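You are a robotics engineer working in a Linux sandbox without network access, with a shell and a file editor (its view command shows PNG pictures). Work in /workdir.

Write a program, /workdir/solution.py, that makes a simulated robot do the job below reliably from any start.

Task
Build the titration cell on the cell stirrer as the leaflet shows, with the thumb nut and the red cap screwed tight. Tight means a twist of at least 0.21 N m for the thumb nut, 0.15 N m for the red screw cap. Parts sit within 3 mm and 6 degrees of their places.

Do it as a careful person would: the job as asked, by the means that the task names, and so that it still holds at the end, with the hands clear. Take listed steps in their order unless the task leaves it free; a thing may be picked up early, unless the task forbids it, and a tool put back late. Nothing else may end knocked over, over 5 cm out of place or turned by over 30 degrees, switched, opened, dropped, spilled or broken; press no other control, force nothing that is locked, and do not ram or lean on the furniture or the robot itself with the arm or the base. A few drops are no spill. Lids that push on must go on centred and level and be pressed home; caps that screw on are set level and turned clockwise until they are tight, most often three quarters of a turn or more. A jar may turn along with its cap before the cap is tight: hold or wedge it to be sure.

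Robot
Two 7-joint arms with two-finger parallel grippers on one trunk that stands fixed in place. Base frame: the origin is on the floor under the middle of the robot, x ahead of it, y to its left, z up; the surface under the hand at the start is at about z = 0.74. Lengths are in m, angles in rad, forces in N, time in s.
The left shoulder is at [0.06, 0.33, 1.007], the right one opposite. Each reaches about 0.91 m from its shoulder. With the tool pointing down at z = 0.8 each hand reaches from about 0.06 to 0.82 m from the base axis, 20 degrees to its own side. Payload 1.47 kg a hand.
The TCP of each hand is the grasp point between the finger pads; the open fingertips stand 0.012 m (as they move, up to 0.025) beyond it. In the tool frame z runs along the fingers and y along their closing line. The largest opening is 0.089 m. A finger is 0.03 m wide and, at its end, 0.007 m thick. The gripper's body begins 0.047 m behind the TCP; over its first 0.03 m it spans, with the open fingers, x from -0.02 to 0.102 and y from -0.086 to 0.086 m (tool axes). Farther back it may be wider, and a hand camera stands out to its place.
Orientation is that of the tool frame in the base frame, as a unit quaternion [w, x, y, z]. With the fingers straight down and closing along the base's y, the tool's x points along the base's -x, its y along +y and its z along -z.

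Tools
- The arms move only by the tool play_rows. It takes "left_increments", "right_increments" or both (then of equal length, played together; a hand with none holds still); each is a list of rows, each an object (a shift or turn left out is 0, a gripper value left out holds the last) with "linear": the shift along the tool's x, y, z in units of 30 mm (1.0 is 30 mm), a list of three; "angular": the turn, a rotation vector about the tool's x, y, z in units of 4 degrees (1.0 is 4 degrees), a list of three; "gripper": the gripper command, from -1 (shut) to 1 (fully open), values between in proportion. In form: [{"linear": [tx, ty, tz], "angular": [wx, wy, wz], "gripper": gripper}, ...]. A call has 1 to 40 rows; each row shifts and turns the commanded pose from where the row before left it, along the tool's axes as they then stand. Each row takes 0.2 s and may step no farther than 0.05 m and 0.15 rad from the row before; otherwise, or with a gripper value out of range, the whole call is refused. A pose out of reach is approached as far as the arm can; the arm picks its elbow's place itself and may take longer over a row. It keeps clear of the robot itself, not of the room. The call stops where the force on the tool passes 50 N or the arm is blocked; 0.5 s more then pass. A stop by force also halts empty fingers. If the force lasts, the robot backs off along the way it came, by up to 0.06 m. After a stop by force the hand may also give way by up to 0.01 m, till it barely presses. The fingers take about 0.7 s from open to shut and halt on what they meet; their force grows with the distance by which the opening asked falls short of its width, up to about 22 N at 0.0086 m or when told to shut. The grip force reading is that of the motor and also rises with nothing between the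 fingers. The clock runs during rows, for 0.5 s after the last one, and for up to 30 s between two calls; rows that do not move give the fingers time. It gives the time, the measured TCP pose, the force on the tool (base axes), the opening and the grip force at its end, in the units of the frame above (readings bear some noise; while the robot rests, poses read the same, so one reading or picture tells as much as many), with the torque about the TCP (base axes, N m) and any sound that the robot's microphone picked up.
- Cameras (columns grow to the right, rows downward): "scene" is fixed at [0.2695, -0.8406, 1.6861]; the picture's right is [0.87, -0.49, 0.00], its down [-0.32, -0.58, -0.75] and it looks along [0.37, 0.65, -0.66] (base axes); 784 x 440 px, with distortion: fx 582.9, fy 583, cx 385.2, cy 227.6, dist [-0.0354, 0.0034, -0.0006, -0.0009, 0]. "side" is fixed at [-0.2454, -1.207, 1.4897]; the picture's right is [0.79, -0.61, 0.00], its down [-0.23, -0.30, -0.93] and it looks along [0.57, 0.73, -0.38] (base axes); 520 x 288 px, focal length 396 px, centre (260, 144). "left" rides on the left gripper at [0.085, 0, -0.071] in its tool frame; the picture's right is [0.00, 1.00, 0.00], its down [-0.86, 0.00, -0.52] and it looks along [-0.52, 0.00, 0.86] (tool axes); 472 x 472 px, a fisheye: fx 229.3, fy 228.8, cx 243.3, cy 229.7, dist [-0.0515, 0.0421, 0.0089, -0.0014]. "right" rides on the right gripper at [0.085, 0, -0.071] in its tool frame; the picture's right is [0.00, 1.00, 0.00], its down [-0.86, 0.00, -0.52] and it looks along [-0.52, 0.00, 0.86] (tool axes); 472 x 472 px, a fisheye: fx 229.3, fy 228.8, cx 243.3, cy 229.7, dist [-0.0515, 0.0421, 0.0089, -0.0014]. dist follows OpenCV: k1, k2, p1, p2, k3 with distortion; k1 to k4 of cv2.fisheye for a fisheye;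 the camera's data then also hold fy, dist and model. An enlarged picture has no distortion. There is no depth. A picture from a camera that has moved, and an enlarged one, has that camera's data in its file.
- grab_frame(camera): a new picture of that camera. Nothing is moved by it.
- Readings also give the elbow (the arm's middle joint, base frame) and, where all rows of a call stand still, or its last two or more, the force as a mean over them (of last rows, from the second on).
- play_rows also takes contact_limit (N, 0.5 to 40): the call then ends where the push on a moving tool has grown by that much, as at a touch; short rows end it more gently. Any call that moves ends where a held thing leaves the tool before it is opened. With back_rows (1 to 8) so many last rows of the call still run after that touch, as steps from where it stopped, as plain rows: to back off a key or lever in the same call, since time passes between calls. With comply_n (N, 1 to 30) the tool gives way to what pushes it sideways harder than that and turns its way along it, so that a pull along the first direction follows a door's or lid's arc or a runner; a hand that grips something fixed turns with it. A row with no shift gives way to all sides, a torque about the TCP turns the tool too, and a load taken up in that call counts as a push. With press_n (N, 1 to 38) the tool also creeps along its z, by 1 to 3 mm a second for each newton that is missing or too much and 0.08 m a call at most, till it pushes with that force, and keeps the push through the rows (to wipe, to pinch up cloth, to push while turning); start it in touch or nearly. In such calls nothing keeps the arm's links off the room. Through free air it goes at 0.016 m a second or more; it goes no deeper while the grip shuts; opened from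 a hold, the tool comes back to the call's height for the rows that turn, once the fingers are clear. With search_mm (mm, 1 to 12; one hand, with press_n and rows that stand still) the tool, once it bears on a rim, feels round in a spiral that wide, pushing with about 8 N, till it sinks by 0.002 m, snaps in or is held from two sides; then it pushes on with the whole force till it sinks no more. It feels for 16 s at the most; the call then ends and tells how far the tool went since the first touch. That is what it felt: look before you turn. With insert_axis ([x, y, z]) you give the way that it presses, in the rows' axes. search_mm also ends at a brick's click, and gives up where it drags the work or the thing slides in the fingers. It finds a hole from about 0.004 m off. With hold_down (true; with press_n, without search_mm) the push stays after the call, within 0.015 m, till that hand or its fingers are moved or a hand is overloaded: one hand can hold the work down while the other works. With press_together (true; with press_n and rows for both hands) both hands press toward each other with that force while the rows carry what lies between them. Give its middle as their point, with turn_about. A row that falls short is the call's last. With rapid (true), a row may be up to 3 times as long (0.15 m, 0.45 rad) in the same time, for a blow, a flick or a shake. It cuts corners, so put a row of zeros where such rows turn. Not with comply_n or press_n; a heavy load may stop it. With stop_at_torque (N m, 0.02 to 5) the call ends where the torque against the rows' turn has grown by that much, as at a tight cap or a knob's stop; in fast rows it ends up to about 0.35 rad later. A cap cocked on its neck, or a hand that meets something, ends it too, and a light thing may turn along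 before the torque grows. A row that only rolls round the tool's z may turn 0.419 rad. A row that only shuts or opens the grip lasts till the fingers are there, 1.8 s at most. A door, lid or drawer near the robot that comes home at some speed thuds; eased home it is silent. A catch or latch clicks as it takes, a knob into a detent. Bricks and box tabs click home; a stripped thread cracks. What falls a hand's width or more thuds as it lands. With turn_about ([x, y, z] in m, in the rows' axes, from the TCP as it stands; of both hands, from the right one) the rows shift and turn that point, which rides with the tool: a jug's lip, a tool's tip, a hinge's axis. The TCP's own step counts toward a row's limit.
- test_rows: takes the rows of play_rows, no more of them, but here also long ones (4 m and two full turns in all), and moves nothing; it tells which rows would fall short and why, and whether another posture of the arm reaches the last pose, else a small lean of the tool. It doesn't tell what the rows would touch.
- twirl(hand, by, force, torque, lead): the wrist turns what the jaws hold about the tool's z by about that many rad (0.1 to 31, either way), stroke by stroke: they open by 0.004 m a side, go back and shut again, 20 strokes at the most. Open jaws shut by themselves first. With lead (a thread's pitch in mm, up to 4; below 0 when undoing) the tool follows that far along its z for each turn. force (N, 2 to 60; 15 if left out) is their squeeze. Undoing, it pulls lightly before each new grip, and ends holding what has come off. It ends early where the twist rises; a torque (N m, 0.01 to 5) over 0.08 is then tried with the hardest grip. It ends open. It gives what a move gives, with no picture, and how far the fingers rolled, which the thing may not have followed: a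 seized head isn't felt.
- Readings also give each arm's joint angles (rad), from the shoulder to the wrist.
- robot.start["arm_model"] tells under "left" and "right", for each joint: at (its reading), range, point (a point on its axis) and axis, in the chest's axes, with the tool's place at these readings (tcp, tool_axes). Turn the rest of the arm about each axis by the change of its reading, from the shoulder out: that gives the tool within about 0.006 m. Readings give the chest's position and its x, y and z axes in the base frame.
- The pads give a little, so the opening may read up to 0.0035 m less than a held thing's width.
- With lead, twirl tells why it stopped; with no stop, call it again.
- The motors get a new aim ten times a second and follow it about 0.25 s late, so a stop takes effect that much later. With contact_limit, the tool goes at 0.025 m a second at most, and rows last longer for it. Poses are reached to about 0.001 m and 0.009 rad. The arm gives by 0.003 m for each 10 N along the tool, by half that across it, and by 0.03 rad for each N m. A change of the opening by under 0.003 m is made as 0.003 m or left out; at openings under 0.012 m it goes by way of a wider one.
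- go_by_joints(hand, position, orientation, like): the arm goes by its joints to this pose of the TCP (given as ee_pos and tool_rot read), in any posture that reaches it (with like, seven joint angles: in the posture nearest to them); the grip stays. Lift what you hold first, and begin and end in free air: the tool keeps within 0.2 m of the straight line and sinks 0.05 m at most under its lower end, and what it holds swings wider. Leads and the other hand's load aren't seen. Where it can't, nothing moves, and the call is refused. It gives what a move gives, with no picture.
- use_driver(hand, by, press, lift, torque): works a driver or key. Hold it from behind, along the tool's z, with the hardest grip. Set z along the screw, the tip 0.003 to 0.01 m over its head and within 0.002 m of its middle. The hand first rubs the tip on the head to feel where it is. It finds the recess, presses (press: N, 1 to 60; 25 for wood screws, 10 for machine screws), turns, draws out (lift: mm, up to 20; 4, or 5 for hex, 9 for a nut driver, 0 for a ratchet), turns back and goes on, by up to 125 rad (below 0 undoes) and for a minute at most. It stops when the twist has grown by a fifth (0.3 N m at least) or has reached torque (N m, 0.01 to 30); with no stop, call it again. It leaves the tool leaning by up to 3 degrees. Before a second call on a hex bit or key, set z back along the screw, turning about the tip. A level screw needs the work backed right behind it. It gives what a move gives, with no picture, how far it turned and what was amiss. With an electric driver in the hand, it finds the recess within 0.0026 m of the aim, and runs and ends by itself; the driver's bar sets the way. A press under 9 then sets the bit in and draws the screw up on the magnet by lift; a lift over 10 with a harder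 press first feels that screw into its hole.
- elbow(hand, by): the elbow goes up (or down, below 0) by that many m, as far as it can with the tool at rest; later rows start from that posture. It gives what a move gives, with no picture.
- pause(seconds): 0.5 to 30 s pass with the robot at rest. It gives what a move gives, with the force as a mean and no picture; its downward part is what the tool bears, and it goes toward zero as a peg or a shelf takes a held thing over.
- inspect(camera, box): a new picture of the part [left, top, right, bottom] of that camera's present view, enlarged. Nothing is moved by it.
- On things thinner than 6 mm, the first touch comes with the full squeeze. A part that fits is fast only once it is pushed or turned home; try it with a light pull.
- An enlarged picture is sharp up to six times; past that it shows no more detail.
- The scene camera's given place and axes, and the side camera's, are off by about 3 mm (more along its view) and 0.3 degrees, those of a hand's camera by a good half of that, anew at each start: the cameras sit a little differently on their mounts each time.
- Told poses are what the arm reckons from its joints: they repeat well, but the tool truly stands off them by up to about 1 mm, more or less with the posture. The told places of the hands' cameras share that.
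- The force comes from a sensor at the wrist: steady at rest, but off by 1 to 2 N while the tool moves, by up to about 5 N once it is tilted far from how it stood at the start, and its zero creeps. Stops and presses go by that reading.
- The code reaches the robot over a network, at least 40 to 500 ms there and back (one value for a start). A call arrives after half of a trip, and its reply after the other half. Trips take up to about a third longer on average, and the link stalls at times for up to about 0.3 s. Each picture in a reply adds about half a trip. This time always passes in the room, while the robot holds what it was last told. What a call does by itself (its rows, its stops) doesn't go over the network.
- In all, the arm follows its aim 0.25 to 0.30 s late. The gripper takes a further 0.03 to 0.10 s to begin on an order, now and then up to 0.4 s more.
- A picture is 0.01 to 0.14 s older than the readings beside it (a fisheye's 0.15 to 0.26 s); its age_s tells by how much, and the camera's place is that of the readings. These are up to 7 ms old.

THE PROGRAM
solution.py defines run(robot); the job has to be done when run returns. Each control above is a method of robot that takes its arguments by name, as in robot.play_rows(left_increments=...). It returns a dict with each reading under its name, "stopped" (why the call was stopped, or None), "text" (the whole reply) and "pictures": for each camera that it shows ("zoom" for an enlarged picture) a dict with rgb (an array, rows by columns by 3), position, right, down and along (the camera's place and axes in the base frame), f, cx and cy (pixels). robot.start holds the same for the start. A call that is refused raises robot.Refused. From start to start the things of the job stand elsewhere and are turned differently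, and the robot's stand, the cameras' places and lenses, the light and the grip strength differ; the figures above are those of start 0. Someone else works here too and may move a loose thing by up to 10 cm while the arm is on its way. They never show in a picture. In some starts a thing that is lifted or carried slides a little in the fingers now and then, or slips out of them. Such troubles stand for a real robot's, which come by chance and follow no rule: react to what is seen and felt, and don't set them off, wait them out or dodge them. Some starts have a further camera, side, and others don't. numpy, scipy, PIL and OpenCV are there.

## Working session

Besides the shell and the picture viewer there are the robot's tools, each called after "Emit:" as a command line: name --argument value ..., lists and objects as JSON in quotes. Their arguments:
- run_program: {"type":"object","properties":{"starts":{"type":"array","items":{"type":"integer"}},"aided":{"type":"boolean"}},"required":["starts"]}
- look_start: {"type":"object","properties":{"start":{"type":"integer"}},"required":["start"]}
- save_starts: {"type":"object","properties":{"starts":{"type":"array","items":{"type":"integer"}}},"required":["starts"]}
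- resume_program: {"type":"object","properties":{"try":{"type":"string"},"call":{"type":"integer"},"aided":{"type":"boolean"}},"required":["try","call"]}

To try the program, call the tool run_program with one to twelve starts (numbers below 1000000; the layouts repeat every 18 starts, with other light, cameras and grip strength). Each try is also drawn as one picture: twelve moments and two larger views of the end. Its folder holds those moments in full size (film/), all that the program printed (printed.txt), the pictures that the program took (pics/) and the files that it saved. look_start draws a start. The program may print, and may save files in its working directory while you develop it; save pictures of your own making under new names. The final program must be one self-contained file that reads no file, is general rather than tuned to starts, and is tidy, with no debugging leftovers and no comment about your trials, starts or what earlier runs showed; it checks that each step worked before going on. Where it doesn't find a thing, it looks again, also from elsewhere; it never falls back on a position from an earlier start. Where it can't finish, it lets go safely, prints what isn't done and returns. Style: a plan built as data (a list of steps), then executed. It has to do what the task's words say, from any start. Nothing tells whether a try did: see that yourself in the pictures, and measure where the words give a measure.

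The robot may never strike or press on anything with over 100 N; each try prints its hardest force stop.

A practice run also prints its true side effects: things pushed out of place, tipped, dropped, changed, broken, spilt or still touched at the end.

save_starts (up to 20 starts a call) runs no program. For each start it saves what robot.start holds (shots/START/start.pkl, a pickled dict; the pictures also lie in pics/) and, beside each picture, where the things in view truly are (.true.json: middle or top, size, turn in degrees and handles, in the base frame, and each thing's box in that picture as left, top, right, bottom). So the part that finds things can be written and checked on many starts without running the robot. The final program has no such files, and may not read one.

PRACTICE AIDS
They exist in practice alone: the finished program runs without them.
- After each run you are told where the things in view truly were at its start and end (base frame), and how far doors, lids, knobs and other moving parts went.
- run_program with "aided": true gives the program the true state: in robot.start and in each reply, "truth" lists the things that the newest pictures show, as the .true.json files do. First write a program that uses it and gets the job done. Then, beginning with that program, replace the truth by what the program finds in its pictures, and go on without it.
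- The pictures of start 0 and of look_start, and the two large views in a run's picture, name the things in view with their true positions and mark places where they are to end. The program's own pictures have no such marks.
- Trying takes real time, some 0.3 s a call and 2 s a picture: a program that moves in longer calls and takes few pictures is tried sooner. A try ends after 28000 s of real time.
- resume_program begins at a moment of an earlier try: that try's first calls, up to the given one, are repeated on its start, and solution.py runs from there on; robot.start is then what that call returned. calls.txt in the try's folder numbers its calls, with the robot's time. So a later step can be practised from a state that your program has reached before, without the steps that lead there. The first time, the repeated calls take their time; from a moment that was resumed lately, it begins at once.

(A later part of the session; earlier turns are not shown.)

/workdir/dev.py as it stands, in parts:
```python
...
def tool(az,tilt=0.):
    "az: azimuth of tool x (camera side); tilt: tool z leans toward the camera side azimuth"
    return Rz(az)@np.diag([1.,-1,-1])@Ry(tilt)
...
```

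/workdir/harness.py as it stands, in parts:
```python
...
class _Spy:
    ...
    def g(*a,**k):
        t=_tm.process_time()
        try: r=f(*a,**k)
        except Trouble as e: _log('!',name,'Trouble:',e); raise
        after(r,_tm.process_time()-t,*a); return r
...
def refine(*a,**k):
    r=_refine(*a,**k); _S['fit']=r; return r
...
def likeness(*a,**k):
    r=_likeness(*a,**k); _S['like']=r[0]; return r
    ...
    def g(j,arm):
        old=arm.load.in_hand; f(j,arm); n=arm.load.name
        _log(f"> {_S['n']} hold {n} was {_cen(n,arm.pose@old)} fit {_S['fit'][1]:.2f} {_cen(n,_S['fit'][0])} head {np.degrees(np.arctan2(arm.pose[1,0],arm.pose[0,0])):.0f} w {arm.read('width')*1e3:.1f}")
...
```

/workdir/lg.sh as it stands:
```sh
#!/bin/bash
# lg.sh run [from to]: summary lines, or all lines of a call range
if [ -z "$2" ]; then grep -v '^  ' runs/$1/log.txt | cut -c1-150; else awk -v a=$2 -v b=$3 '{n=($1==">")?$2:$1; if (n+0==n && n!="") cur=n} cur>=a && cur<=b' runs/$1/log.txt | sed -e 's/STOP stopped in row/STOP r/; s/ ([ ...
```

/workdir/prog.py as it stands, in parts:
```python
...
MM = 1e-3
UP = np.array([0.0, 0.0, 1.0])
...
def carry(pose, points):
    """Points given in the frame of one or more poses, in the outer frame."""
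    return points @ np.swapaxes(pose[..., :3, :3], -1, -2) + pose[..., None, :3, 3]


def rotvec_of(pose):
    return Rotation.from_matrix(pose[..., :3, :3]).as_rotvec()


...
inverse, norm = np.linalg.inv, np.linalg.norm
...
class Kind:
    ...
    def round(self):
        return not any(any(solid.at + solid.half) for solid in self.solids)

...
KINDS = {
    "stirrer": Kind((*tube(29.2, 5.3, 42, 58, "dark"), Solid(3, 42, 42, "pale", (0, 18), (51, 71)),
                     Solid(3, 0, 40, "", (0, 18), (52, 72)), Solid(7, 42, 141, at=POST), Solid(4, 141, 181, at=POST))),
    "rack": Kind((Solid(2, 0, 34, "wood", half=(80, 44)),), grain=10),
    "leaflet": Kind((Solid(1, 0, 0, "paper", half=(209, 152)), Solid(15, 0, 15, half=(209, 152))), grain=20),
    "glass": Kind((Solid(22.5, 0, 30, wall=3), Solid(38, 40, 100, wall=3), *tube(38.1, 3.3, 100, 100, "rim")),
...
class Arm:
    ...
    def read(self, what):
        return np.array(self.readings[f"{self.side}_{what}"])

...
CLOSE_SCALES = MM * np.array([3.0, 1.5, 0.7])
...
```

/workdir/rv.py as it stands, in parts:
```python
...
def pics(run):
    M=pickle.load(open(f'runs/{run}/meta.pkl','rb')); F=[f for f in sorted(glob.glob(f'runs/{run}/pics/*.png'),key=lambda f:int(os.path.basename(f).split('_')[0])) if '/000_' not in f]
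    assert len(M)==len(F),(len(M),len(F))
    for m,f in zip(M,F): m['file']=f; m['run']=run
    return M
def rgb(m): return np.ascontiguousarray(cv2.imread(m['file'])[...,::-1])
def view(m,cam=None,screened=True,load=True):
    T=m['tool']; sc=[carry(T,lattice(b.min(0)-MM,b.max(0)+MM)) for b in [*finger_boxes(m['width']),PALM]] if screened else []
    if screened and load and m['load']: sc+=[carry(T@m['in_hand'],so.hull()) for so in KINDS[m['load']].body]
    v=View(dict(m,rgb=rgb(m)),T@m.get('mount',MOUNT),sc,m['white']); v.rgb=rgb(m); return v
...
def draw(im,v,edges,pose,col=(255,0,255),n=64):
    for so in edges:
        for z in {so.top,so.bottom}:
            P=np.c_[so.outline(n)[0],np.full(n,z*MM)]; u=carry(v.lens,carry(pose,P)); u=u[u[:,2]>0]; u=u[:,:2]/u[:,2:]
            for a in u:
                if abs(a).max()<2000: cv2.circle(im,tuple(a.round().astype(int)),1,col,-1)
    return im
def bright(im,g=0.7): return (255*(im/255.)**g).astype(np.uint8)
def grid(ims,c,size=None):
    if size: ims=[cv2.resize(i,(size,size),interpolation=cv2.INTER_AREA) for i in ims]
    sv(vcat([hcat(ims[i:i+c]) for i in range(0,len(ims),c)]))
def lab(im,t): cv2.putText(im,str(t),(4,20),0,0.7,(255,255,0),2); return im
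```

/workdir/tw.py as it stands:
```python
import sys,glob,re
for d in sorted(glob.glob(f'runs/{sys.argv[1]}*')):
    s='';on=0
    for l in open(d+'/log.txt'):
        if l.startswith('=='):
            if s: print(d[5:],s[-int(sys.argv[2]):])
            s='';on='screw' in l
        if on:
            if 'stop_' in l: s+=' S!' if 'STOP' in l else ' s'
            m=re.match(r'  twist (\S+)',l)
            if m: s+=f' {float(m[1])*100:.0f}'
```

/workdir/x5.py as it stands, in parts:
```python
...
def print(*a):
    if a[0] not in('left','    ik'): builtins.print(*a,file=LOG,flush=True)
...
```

```bash
cd /workdir; cat > t.py <<'E'
exec(open('rv.py').read())
ims=[]
M={m['n']:m for m in pics('030_start33')}
for n,name in ((582,'left sleeve'),(585,'left sleeve'),(588,'lid'),(770,'gas tube')):
    m=M[n]; v=view(m,load=n!=770); im=bright(v.rgb.copy())
    im[v.open==0]//=2
    print(n,m['tool'][:3,3].round(3),m['why'][-2:])
    ims.append(lab(draw(im,v,KINDS[name].edges,m['where'][name] if n!=770 else m['tool']@m['in_hand']),n))
grid(ims,4,330)
E
python t.py; ./lg.sh 030_start33 586 597 | grep search
```

```text
582 [0.699 0.21  1.036] ['look', 'call']
585 [0.699 0.209 1.086] ['look', 'call']
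588 [0.655 0.179 1.07 ] ['look', 'call']
770 [ 0.695 -0.262  0.896] ['look', 'call']
> 588 search lid 0.34 moved [-3.0, 1.0] cpu 0.2 err [-2.9, 0.4, -0.0] tilt 0 yaw -0.2
> 591 search lid 0.31 moved [1.0, 2.0] cpu 0.1 err [1.1, 1.7, -0.0] tilt 0 yaw -0.7
> 594 search lid 0.02 moved [-363.0, 103.0] cpu 0.1 err [-363.7, 102.2, -0.0] tilt 0 yaw 41.8
> 597 search lid 0.39 moved [-1.0, -1.0] cpu 0.1 err [-1.3, -1.4, -0.0] tilt 0 yaw -2.9
```

View /workdir/v/a.png

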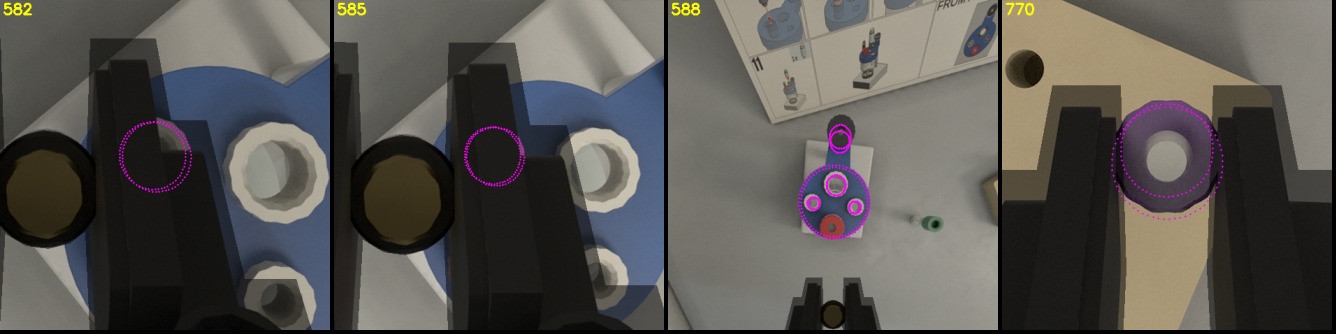

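```bash
cd /workdir; python tw.py 030 110 | sed 's/ -0/ 0/g; s/030_start//' | cut -c1-120; python tw.py 030_start35 1500 | head -1 | sed 's/ -0/ 0/g'; grep -h '^> strokes' runs/030_start35/log.txt
```

```text
18  s -1 s 0 s 0 s 1 s 0 s 0 s 1 s -1 s 0 s 1 s 1 s 1 s 1 s 0 s -1 s 1 S! 0 7 2 14 22 20 27 34
18  s 0 s 0 s 0 s 0 s 0 s 0 s -1 S! 0 26
20 s -2 s 0 s 0 s 0 s 0 s 0 s -1 s 0 s 0 s -1 s -2 s -1 s -1 s 0 s -1 s 0 s -2 S! 0 5 9 6 12 13 22 20 24 24 26 42
20  s 0 s 0 s 0 s -1 s 1 s 0 S! 0 22 22 18 16 19 29
23  s 0 s 2 s 1 s 0 s 2 s 3 s 1 s 1 s -1 s -1 s 0 s 1 s 0 s 1 s 0 s 1 s 0 s 1 s 0 S! 1 18 25 27 41
23  s -1 s 0 s 0 s 0 s 0 s 0 s 1 S! 0 48
26  s -2 s -1 s -2 s -3 s -2 s 0 s -1 s -2 s -3 s -2 s -1 s -3 s -3 s -2 s -3 S! -3 7 7 13 14 17 11 7 1 18 21 29
26  s -2 s -3 s -3 s -2 s -3 s -2 s -2 S! -3 11 11 14 16 28
27  s 0 s 0 s -1 s -1 s 0 s 1 s 1 s 0 s 0 s 0 s 0 s -1 s 0 s 0 s 1 s 0 S! 0 12 13 20 22 28 33
27  s 1 s 1 s 2 s 2 s 1 s 1 s 1 S! 1 8 15 18 13 12 8 22 25
28  s 0 s 0 s -1 s 0 s -1 s -1 s -1 s -1 s 0 s -1 s -1 s -1 s -1 s -1 s -1 s -1 S! -1 7 14 12 17 25 27 28
28  s -1 s -1 s -2 s -1 s -1 s 0 s -1 S! -1 22 19 16 12 9 14 13 25
29  s 0 s 0 s -1 s 0 s 0 s -1 s 0 s 0 s 1 s 1 s 1 s 1 s 0 s 0 s 0 s 0 S! -2 9 11 9 19 24 25 32
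29  s 0 s -2 s -1 s -2 s -1 s -2 S! -1 33
30  s 0 s 0 s 0 s 0 s -1 s 0 s 0 s 0 s -1 s 0 s -1 s 0 s 0 S! 0 10 8 14 14 21 24 20 13 11 6 -3 10 23 28 35
30  s 2 s 1 s 1 s 1 s 0 s 2 s 1 S! 1 27
32  s -1 s -1 s -2 s -2 s -1 s -3 s -2 s -2 s -3 s -2 s -3 s -3 s -3 s -3 s -3 s -3 S! -3 6 8 8 14 12 19 23 20 35
32  s -4 s -3 s -4 s -3 s -5 s -4 S! -4 19
33 s 0 s 2 s -2 s 0 s 0 s 0 s 0 s 1 s 2 s 1 s 0 s 1 s 1 s 2 s 1 S! 0 11 16 16 23 27 21 19 12 14 5 14 24 29
33  s 4 s 4 s 4 s 4 s 5 s 4 s 4 S! 4 37
35 3 5 4 3 5 3 5 3 5 5 5 5 5 4 2 1 4 5 6 6 6 6 6 7 6 7 8 8 7 6 8 8 7 4 S! 5 18 24 25 27 22 17 15 1 19 28 29 32 39
35  s 3 s 3 s 3 s 3 s 3 s 4 s 3 S! 4 14 26 31
030_start35  S! 3 2 3 3 2 2 2 2 2 2 4 2 2 3 3 3 3 3 3 2 2 2 3 1 2 5 4 3 3 3 4 5 3 6 5 5 6 6 5 5 6 5 2 S! 2 2 0 3 1 4 3 2 3 3 2 3 3 0 1 0 -2 -3 3 0 1 1 2 2 3 4 2 2 2 4 4 3 4 4 6 5 5 7 6 6 5 7 2 s 2 S! 1 4 4 4 3 3 1 3 1 1 1 2 1 3 3 3 2 0 2 2 1 2 4 3 3 2 3 3 3 5 4 3 3 4 5 3 5 6 4 5 5 7 2 s 4 S! 3 3 5 3 3 5 2 3 3 3 3 1 3 3 2 3 3 4 3 4 4 4 2 3 4 4 4 6 6 6 5 6 5 6 7 6 7 8 7 7 7 7 4 s 4 S! 4 7 6 7 5 6 6 5 5 4 4 4 4 5 5 6 4 5 2 2 5 6 6 5 5 6 5 6 6 7 8 7 6 7 7 7 7 6 6 9 5 6 4 S! 5 7 6 7 6 5 3 6 6 5 5 3 4 4 5 6 5 4 4 5 4 3 4 5 6 6 5 6 6 6 8 4 7 8 7 7 7 6 8 7 8 8 5 s 2 S! 7 7 6 6 5 5 6 5 3 3 5 4 3 5 3 5 3 5 5 5 5 5 4 2 1 4 5 6 6 6 6 6 7 6 7 8 8 7 6 8 8 7 4 S! 5 18 24 25 27 22 17 15 1 19 28 29 32 39
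> strokes thumb nut right cost 1.9 lean 15 head 170 p[2.0, -0.4, 30.6] stroke 2.09 cpu 0.4
> strokes red cap right cost 1.5 lean 0 head 180 p[0.0, 0.0, 29.9] stroke 2.27 cpu 0.7
```

```bash
cd /workdir; cat > t.py <<'E'
exec(open('rv.py').read())
for d in sorted(glob.glob('runs/030*')):
  for m in [m for m in pics(d[5:]) if 'check_hold' in m['why'] and m['load']=='lid']:
    kind=KINDS[m['load']]; tool=m['tool']; held=tool@m['in_hand']; g=kind.grip
    lever=held[:3,:3]@np.r_[g.at,(g.floor+g.top)/2]*MM
    W=np.array([np.r_[np.cross(lever,turn),turn] for turn in (UP/kind.extent,tool[:3,1]/kind.extent)]); W=np.r_[W[:1],[[0,0,1,0,0,0]],W[1:]]
    v=view(m,load=False); s=f"{d[-2:]} h{np.degrees(np.arctan2(*inverse(m['in_hand'])[1::-1,0])):.0f} s0 {likeness([v],kind.edges,held[None],0.7*MM)[0]:.2f}"
    for k in (1,2,3):
        p,sc=refine([v],kind.edges,held,W[:k],CLOSE_SCALES); r=np.degrees(rotvec_of(p@inverse(held)))
        s+=f" | {sc:.2f} y{r[2]:.1f}"+(f" z{(carry(p,MM*np.array([[0,-27,30]]))-carry(held,MM*np.array([[0,-27,30]])))[0,2]*1e3:.1f}" if k>1 else '')+(f" p{r@tool[:3,1]:.1f}" if k>2 else '')
    t=[t for t in m['truth'] if t['name']=='cell lid'][0]
    print(s,f"true y{(t['yaw']-np.degrees(np.arctan2(held[1,0],held[0,0]))+180)%360-180:.1f} t{t['tilt']}")
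E
python t.py; ./lg.sh 030_start32 162 181 130 | grep -v -E 'paus|seating'
```

```text
18 h180 s0 0.21 | 0.21 y0.1 | 0.25 y-0.3 z-3.3 | 0.29 y0.6 z-1.4 p-4.5 true y-0.5 t0
20 h-0 s0 0.32 | 0.32 y0.1 | 0.33 y0.0 z-1.7 | 0.36 y-0.2 z-1.7 p-2.6 true y-0.2 t0
23 h20 s0 0.41 | 0.42 y-0.4 | 0.48 y0.1 z-1.4 | 0.48 y0.1 z-1.5 p0.4 true y0.6 t0
26 h0 s0 0.28 | 0.28 y-0.5 | 0.33 y0.3 z-1.0 | 0.33 y0.3 z-1.2 p-1.1 true y-0.3 t0
27 h-70 s0 0.20 | 0.21 y-0.4 | 0.22 y-0.2 z-0.6 | 0.22 y-0.1 z-0.2 p0.3 true y-0.6 t0
28 h0 s0 0.27 | 0.27 y0.2 | 0.27 y0.2 z0.1 | 0.31 y-0.0 z-1.4 p-4.0 true y0.2 t0
29 h180 s0 0.25 | 0.26 y0.2 | 0.27 y0.2 z-1.0 | 0.31 y0.4 z-1.1 p-3.9 true y0.1 t0
30 h-120 s0 0.03 | 0.08 y-3.9 | 0.22 y-7.7 z-4.7 | 0.27 y-8.2 z-2.1 p4.5 true y-7.4 t6
32 h180 s0 0.21 | 0.27 y3.1 | 0.31 y0.8 z-2.3 | 0.35 y1.3 z-1.9 p-2.4 true y-0.2 t0
32 h180 s0 0.33 | 0.33 y0.1 | 0.34 y0.8 z1.4 | 0.37 y0.7 z0.9 p-1.8 true y-0.5 t0
32 h-180 s0 0.24 | 0.29 y2.9 | 0.31 y0.5 z-1.5 | 0.35 y0.7 z-1.8 p-2.6 true y0.4 t0
33 h-160 s0 0.29 | 0.32 y-0.6 | 0.34 y-0.8 z-0.5 | 0.41 y-0.5 z-3.4 p-4.5 true y0.1 t0
35 h-180 s0 0.32 | 0.34 y0.7 | 0.39 y0.0 z-1.2 | 0.40 y0.2 z-1.3 p-0.6 true y0.3 t0
  162 t235 l play1 {'grip': 28.0} p[636.7, 345.3, 1069.6] d[0.0, 0.5, 0.1] F[-0.4, 0.1, 0.9] T[-0.02, -0.01, -0.01] w28.1/0  
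  163 t238 l go_b  p[674.3, 350.3, 884.9] d F[0.0, 0.4, 0.5] T[-0.05, 0.03, -0.01] w28.1/0  
> 165 measure lid score 0.46/0.59 moved [1.6, -1.9] head 82 err [-0.0, -1.0, 0.0] tilt 0 yaw 0.5 
  166 t240 l play1  p[675.1, 348.2, 884.8] d[-0.3, 0.1, -0.2] F[0.0, 0.0, 0.5] T[0.0, 0.03, -0.01] w28.1/0  
  167 t243 l play16 {'conta': 6.0} p[675.5, 348.3, 805.1] d[0.1, 0.2, 0.1] F[0.4, 0.2, 0.6] T[-0.03, 0.07, -0.01] w28.1/0  
  168 t245 l play7 {'conta': 6.0} p[675.7, 348.1, 786.6] d[0.3, 0.0, -0.4] F[0.1, 0.2, 0.4] T[-0.03, 0.05, -0.01] w28.1/0  
  169 t246 l play1 {'grip': 0.0} p[675.7, 348.1, 786.6] d[0.3, 0.0, -0.4] F[-0.2, 0.0, 0.5] T[0.0, -0.02, -0.01] w18.0/28  
  170 t248 l play3  p[675.2, 348.3, 806.8] d[-0.2, 0.2, -0.2] F[0.1, -0.2, -0.6] T[0.03, 0.07, -0.01] w18.0/28  
  171 t251 l go_b  p[597.7, 161.1, 1099.2] d F[0.2, -0.3, -0.5] T[0.06, 0.02, -0.01] w18.0/28  
> 173 measure stirrer score 0.42/0.46 moved [-1.3, -1.1] head -74 err [-1.2, -1.4, -0.0] tilt 0 yaw -0.5 | hold err [-2.0, -0.6, 0
> 175 hold lid was [-1.9, -1.6, 0.7] tilt 0/0 yaw 0.2 fit 0.35 [-2.0, -1.3, -2.4] tilt 3/0 yaw 0.4 head -74 w 18.0
  176 t255 l go_b  p[612.8, 103.0, 983.5] d F[-0.1, -0.4, -0.4] T[0.07, -0.02, 0.0] w18.0/28  
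  177 t257 l play9 {'conta': 5.0} p[612.8, 103.0, 937.9] d[0.1, -0.4, -0.9] F[-0.1, -0.4, -0.6] T[0.08, -0.01, -0.01] w18.0/28  
  178 t259 l play7 {'conta': 5.0} p[613.2, 102.9, 921.6] d[0.5, -0.5, 0.8] F[0.3, -0.1, 2.2] T[0.09, 0.04, -0.01] w18.0/28  
  179 t260 l play1  p[613.1, 103.0, 921.7] d[0.4, -0.4, -0.2] F[0.2, -0.4, 1.3] T[0.07, -0.01, 0.0] w18.0/28  
  180 t261 l play1  p[612.9, 103.1, 921.9] d[0.2, -0.3, -0.8] F[-0.1, -0.2, -0.3] T[0.04, -0.01, -0.01] w18.0/28  
> 180 lower short -3.2
!! TROUBLE 180 the lid does not go in
  181 t263 l play8  p[612.5, 102.9, 982.9] d[-0.4, -0.2, 1.0] F[0.0, -0.2, -0.9] T[0.04, -0.02, -0.02] w18.0/28  
```

```bash
cd /workdir && ls && wc -l src/*.py && cat src/a_base.py src/b_parts.py
```

```text
cal1.py
cal2.py
col.py
dev.py
e1.py
e10.py
e11.py
e2.py
e3.py
e4.py
e5.py
e6.py
e7.py
e8.py
e9.py
ed.py
ev.py
fing.py
fing2.py
fit2.py
fitlid.py
harness.py
lay.py
lg.sh
mk.sh
mo.py
mont.py
ortho.py
p1.py
p2.py
pics
pk.py
prog.py
runs
rv.py
shots
solution.py
src
start0
summ.py
t.py
t1.py
t2.py
t3.py
t4.py
t5.py
t6.py
t7.py
tp.py
tv.py
tw.py
v
x1.py
x2.py
x3.py
x4.py
x5.py
x6.py
x7.py
x8.py
   66 src/a_base.py
  145 src/b_parts.py
  116 src/c_vision.py
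  233 src/d_hand.py
  209 src/e_room.py
  257 src/f_job.py
  237 src/g_steps.py
 1263 total
"""Builds the titration cell on its stirrer, as the leaflet shows.

Shapes are given in mm in a thing's own frame; all else is in m and rad. A pose is a 4 x 4 matrix in the base frame.
"""
import itertools
from dataclasses import dataclass
from functools import cache, cached_property

import cv2
import numpy as np
from scipy.spatial.transform import Rotation

MM = 1e-3
UP = np.array([0.0, 0.0, 1.0])
TABLE = 0.74
BENCH = np.array([[0.28, -0.46], [0.92, 0.47]])     # the part of the table where the kit may stand
LEFT_WALL, FRONT_WALL = 0.49, 0.99


class Trouble(Exception):
    """Something did not go as it should have."""


# ---------------------------------------------------------------- poses

def pose_of(position=(0.0, 0.0, 0.0), rotvec=(0.0, 0.0, 0.0)):
    """Poses from positions and rotation vectors; either may be an array of them."""
    position, rotvec = np.broadcast_arrays(np.asarray(position, float), np.asarray(rotvec, float))
    pose = np.tile(np.eye(4), position.shape[:-1] + (1, 1))
    pose[..., :3, :3] = Rotation.from_rotvec(rotvec.reshape(-1, 3).copy()).as_matrix().reshape(rotvec.shape + (3,))
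    pose[..., :3, 3] = position
    return pose


def spin(angle):
    """Turns about the z axis."""
    return pose_of(rotvec=np.multiply.outer(angle, UP))


def lift(height):
    """Shifts along the z axis."""
    return pose_of(np.multiply.outer(height, UP))


def attitude(heading, lean):
    """The tool with its camera toward `heading` and its fingers leaning that way from straight down."""
    return spin(heading) @ np.diag([1.0, -1.0, -1.0, 1.0]) @ pose_of(rotvec=np.multiply.outer(lean, [0, 1, 0]))


def carry(pose, points):
    """Points given in the frame of one or more poses, in the outer frame."""
    return points @ np.swapaxes(pose[..., :3, :3], -1, -2) + pose[..., None, :3, 3]


def rotvec_of(pose):
    return Rotation.from_matrix(pose[..., :3, :3]).as_rotvec()


def lattice(low, high, spacing=np.inf):
    """Points that fill the box between two corners; only its corners if no spacing is given."""
    counts = np.maximum(2, np.ceil(np.abs(np.subtract(high, low)) / spacing) + 1).astype(int)
    axes = [np.unique(np.linspace(a, b, n)) for a, b, n in zip(low, high, counts)]
    return np.stack(np.meshgrid(*axes, indexing="ij"), -1).reshape(-1, len(axes))


inverse, norm = np.linalg.inv, np.linalg.norm


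# ---------------------------------------------------------------- the kit

FAR = 0.025     # a gap of this size is as good as any


@dataclass(frozen=True)
class Solid:
    """An upright prism whose outline is a circle or, with `half`, a rounded rectangle."""
    radius: float
    bottom: float
    top: float
    shade: str = ""             # how it stands out in a picture, if it is looked for
    at: tuple = (0, 0)
    half: tuple = (0, 0)
    wall: float = np.inf        # its thickness, if it is a tube
    hole: bool = False

    def outline(self, count):
        """Points round the outline, and the normals there that lead out of the material."""
        angle = (np.arange(count) + 0.5) * 2 * np.pi / count
        ray = np.stack([np.cos(angle), np.sin(angle)], 1)
        if any(self.half):
            ray *= np.add(self.half, self.radius) / np.abs(ray).max(1, keepdims=True)
        core = np.clip(ray, np.negative(self.half), self.half)
        normal = (ray - core) / norm(ray - core, axis=1, keepdims=True)
        return (self.at + core + self.radius * normal) * MM, -normal if self.hole else normal

    def probes(self, eyes, scale, count):
        """For each eye, points just inside and just outside of the edge that it shows against its background."""
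        point, normal = self.outline(count)
        sight = eyes[:, None, :2] - point
        facing = np.clip(4 * (sight * normal).sum(2) / np.hypot(sight[..., 0], sight[..., 1]), -1, 1)
        height = MM * (self.top + self.bottom - facing * (self.top - self.bottom))[..., None] / 2 * UP
        return [np.c_[point + step * normal, np.zeros(count)] + height
                for step in (-min(scale, self.wall * MM / 2), scale)]

    def hull(self, levels=2):
        """Points on its side."""
        return np.concatenate([np.c_[self.outline(16)[0], np.full(16, z * MM)]
                               for z in np.linspace(self.bottom, self.top, levels)])

    def gap(self, points, upward):
        """Distance of points from it, with the room under it filled in; gaps over it count `upward` times."""
        x, y, z = points.T / MM
        beside = np.hypot(np.maximum(np.abs(x - self.at[0]) - self.half[0], 0),
                          np.maximum(np.abs(y - self.at[1]) - self.half[1], 0)) - self.radius
        beside = np.maximum(beside, -beside - self.wall)
        over = upward * (z - self.top)
        return MM * np.where((beside > 0) & (over > 0), np.hypot(beside, over), np.maximum(beside, over))


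@dataclass(frozen=True)
class Grip:
    """The round band by which a part is held: its width, and the heights between which the fingers may lie."""
    width: float
    floor: float
    top: float
    at: tuple = (0, 0)
    watched: bool = False       # whether the camera can tell how the part sits in the fingers


@dataclass(frozen=True)
class Kind:
    solids: tuple
    grip: Grip = None
    grain: float = 3.0          # the spacing at which a search cannot miss it

    @cached_property
    def body(self):
        return [solid for solid in self.solids if not solid.hole]

    @cached_property
    def edges(self):
        return [solid for solid in self.solids if solid.shade]

    @cached_property
    def points(self):
        return np.concatenate([solid.hull(4) for solid in self.body])

    @cached_property
    def rim(self):
        """Points on the upper edges by which it is known."""
        return np.concatenate([solid.hull()[16::2] for solid in self.edges])

    @cached_property
    def height(self):
        return self.points[:, 2].max()

    @cached_property
    def extent(self):
        return norm(self.points[:, :2], axis=1).max()

    @cached_property
    def round(self):
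        return not any(any(solid.at + solid.half) for solid in self.solids)

    def gap(self, pose, points, upward=1.0):
        """Distance of points from such a thing, where that is small enough to matter."""
        local = carry(inverse(pose).astype(np.float32), points)
        near = (np.abs(local[:, 0]) < self.extent + FAR) & (np.abs(local[:, 1]) < self.extent + FAR)
        near &= local[:, 2] < self.height + FAR
        gaps = np.full(len(points), FAR, np.float32)
        gaps[near] = np.min([solid.gap(local[near], upward) for solid in self.body], 0)
        return gaps


def tube(radius, wall, bottom, top, shade):
    return Solid(radius, bottom, top, shade, wall=wall), Solid(radius - wall, bottom, top, shade, wall=wall, hole=True)


POST, NECK, WIDE_PORT, LEFT_PORT, RIGHT_PORT = (0, 68), (0, -27), (0, 20.7), (-25.3, -2.1), (25.3, -2.1)
NARROW_SLEEVE = Kind((Solid(6.6, 0, 12), Solid(9.5, 12, 21, "grey")), Grip(19, 13.2, 21))
KINDS = {
    "stirrer": Kind((*tube(29.2, 5.3, 42, 58, "dark"), Solid(3, 42, 42, "pale", (0, 18), (51, 71)),
                     Solid(3, 0, 40, "", (0, 18), (52, 72)), Solid(7, 42, 141, at=POST), Solid(4, 141, 181, at=POST))),
    "rack": Kind((Solid(2, 0, 34, "wood", half=(80, 44)),), grain=10),
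    "leaflet": Kind((Solid(1, 0, 0, "paper", half=(209, 152)), Solid(15, 0, 15, half=(209, 152))), grain=20),
    "glass": Kind((Solid(22.5, 0, 30, wall=3), Solid(38, 40, 100, wall=3), *tube(38.1, 3.3, 100, 100, "rim")),
                  Grip(76, 72, 100)),
    "disc": Kind((Solid(8, 0, 11), Solid(9.6, 1.7, 10.3, "yellow")), Grip(20, 3, 11), grain=4),
    "lid": Kind((Solid(43.2, 1.5, 18.7, "blue"), Solid(11.2, 15, 34.1, "blue", POST), Solid(9, 19, 41, at=NECK),
                 Solid(2, 10, 19, at=(0, 52), half=(12, 10)), Solid(11.2, 17.5, 20.5, "blue", WIDE_PORT, hole=True),
                 *(Solid(7.1, 17.5, 20.5, "blue", port, hole=True) for port in (LEFT_PORT, RIGHT_PORT))),
                Grip(18, 22, 41, NECK, watched=True), grain=6),
    "thumb nut": Kind((Solid(9, 0, 4), Solid(13.9, 4, 15.5, "dark")), Grip(28, 2.5, 16), grain=4),
    "septum": Kind((Solid(4.5, 0, 7), Solid(8.6, 7.5, 14.8, "grey")), Grip(17, 8.2, 15)),
    "red cap": Kind((Solid(13.4, 0.5, 19, "red"), Solid(12, 19, 22)), Grip(27, 5, 20), grain=4),
    "left sleeve": NARROW_SLEEVE,
    "right sleeve": NARROW_SLEEVE,
    "wide sleeve": Kind((Solid(10.6, 0, 12), Solid(13.5, 12, 21, "grey")), Grip(27, 13.2, 21)),
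    "black electrode": Kind((Solid(4.5, 0, 64), Solid(7.6, 65, 94, "dark"), Solid(5, 96, 103, "yellow")),
                            Grip(15, 74, 95)),
    "gas tube": Kind((Solid(4.5, 0, 64), Solid(7.4, 64.7, 89.3, "purple"), Solid(3.3, 90, 100)),
                     Grip(15, 72, 90, watched=True)),
    "generator": Kind((Solid(8.5, 0, 64), Solid(11.8, 64.6, 90, "green")), Grip(24, 72, 90), grain=4),
    "drying tube": Kind((Solid(5.3, 0, 12), Solid(11, 12, 52), Solid(8.5, 52, 62, "pale")), Grip(22, 30, 52)),
}
LOOSE = ("stirrer", "rack", "leaflet", "glass", "disc", "lid", "thumb nut", "red cap", "generator")
RACKED = {"wide sleeve": (-60, -26, 22), "left sleeve": (-20, -26, 22), "right sleeve": (20, -26, 22),
          "septum": (60, -26, 27), "drying tube": (-20, 26, 22), "black electrode": (20, 26, 4),
          "gas tube": (60, 26, 4)}
RACK_TOP, HALF_TURNS = 34 * MM, spin(np.array([0, np.pi]))
LEAFLET_STANCE = pose_of((0, 0, 0.1325), (np.radians(60), 0, 0))
```

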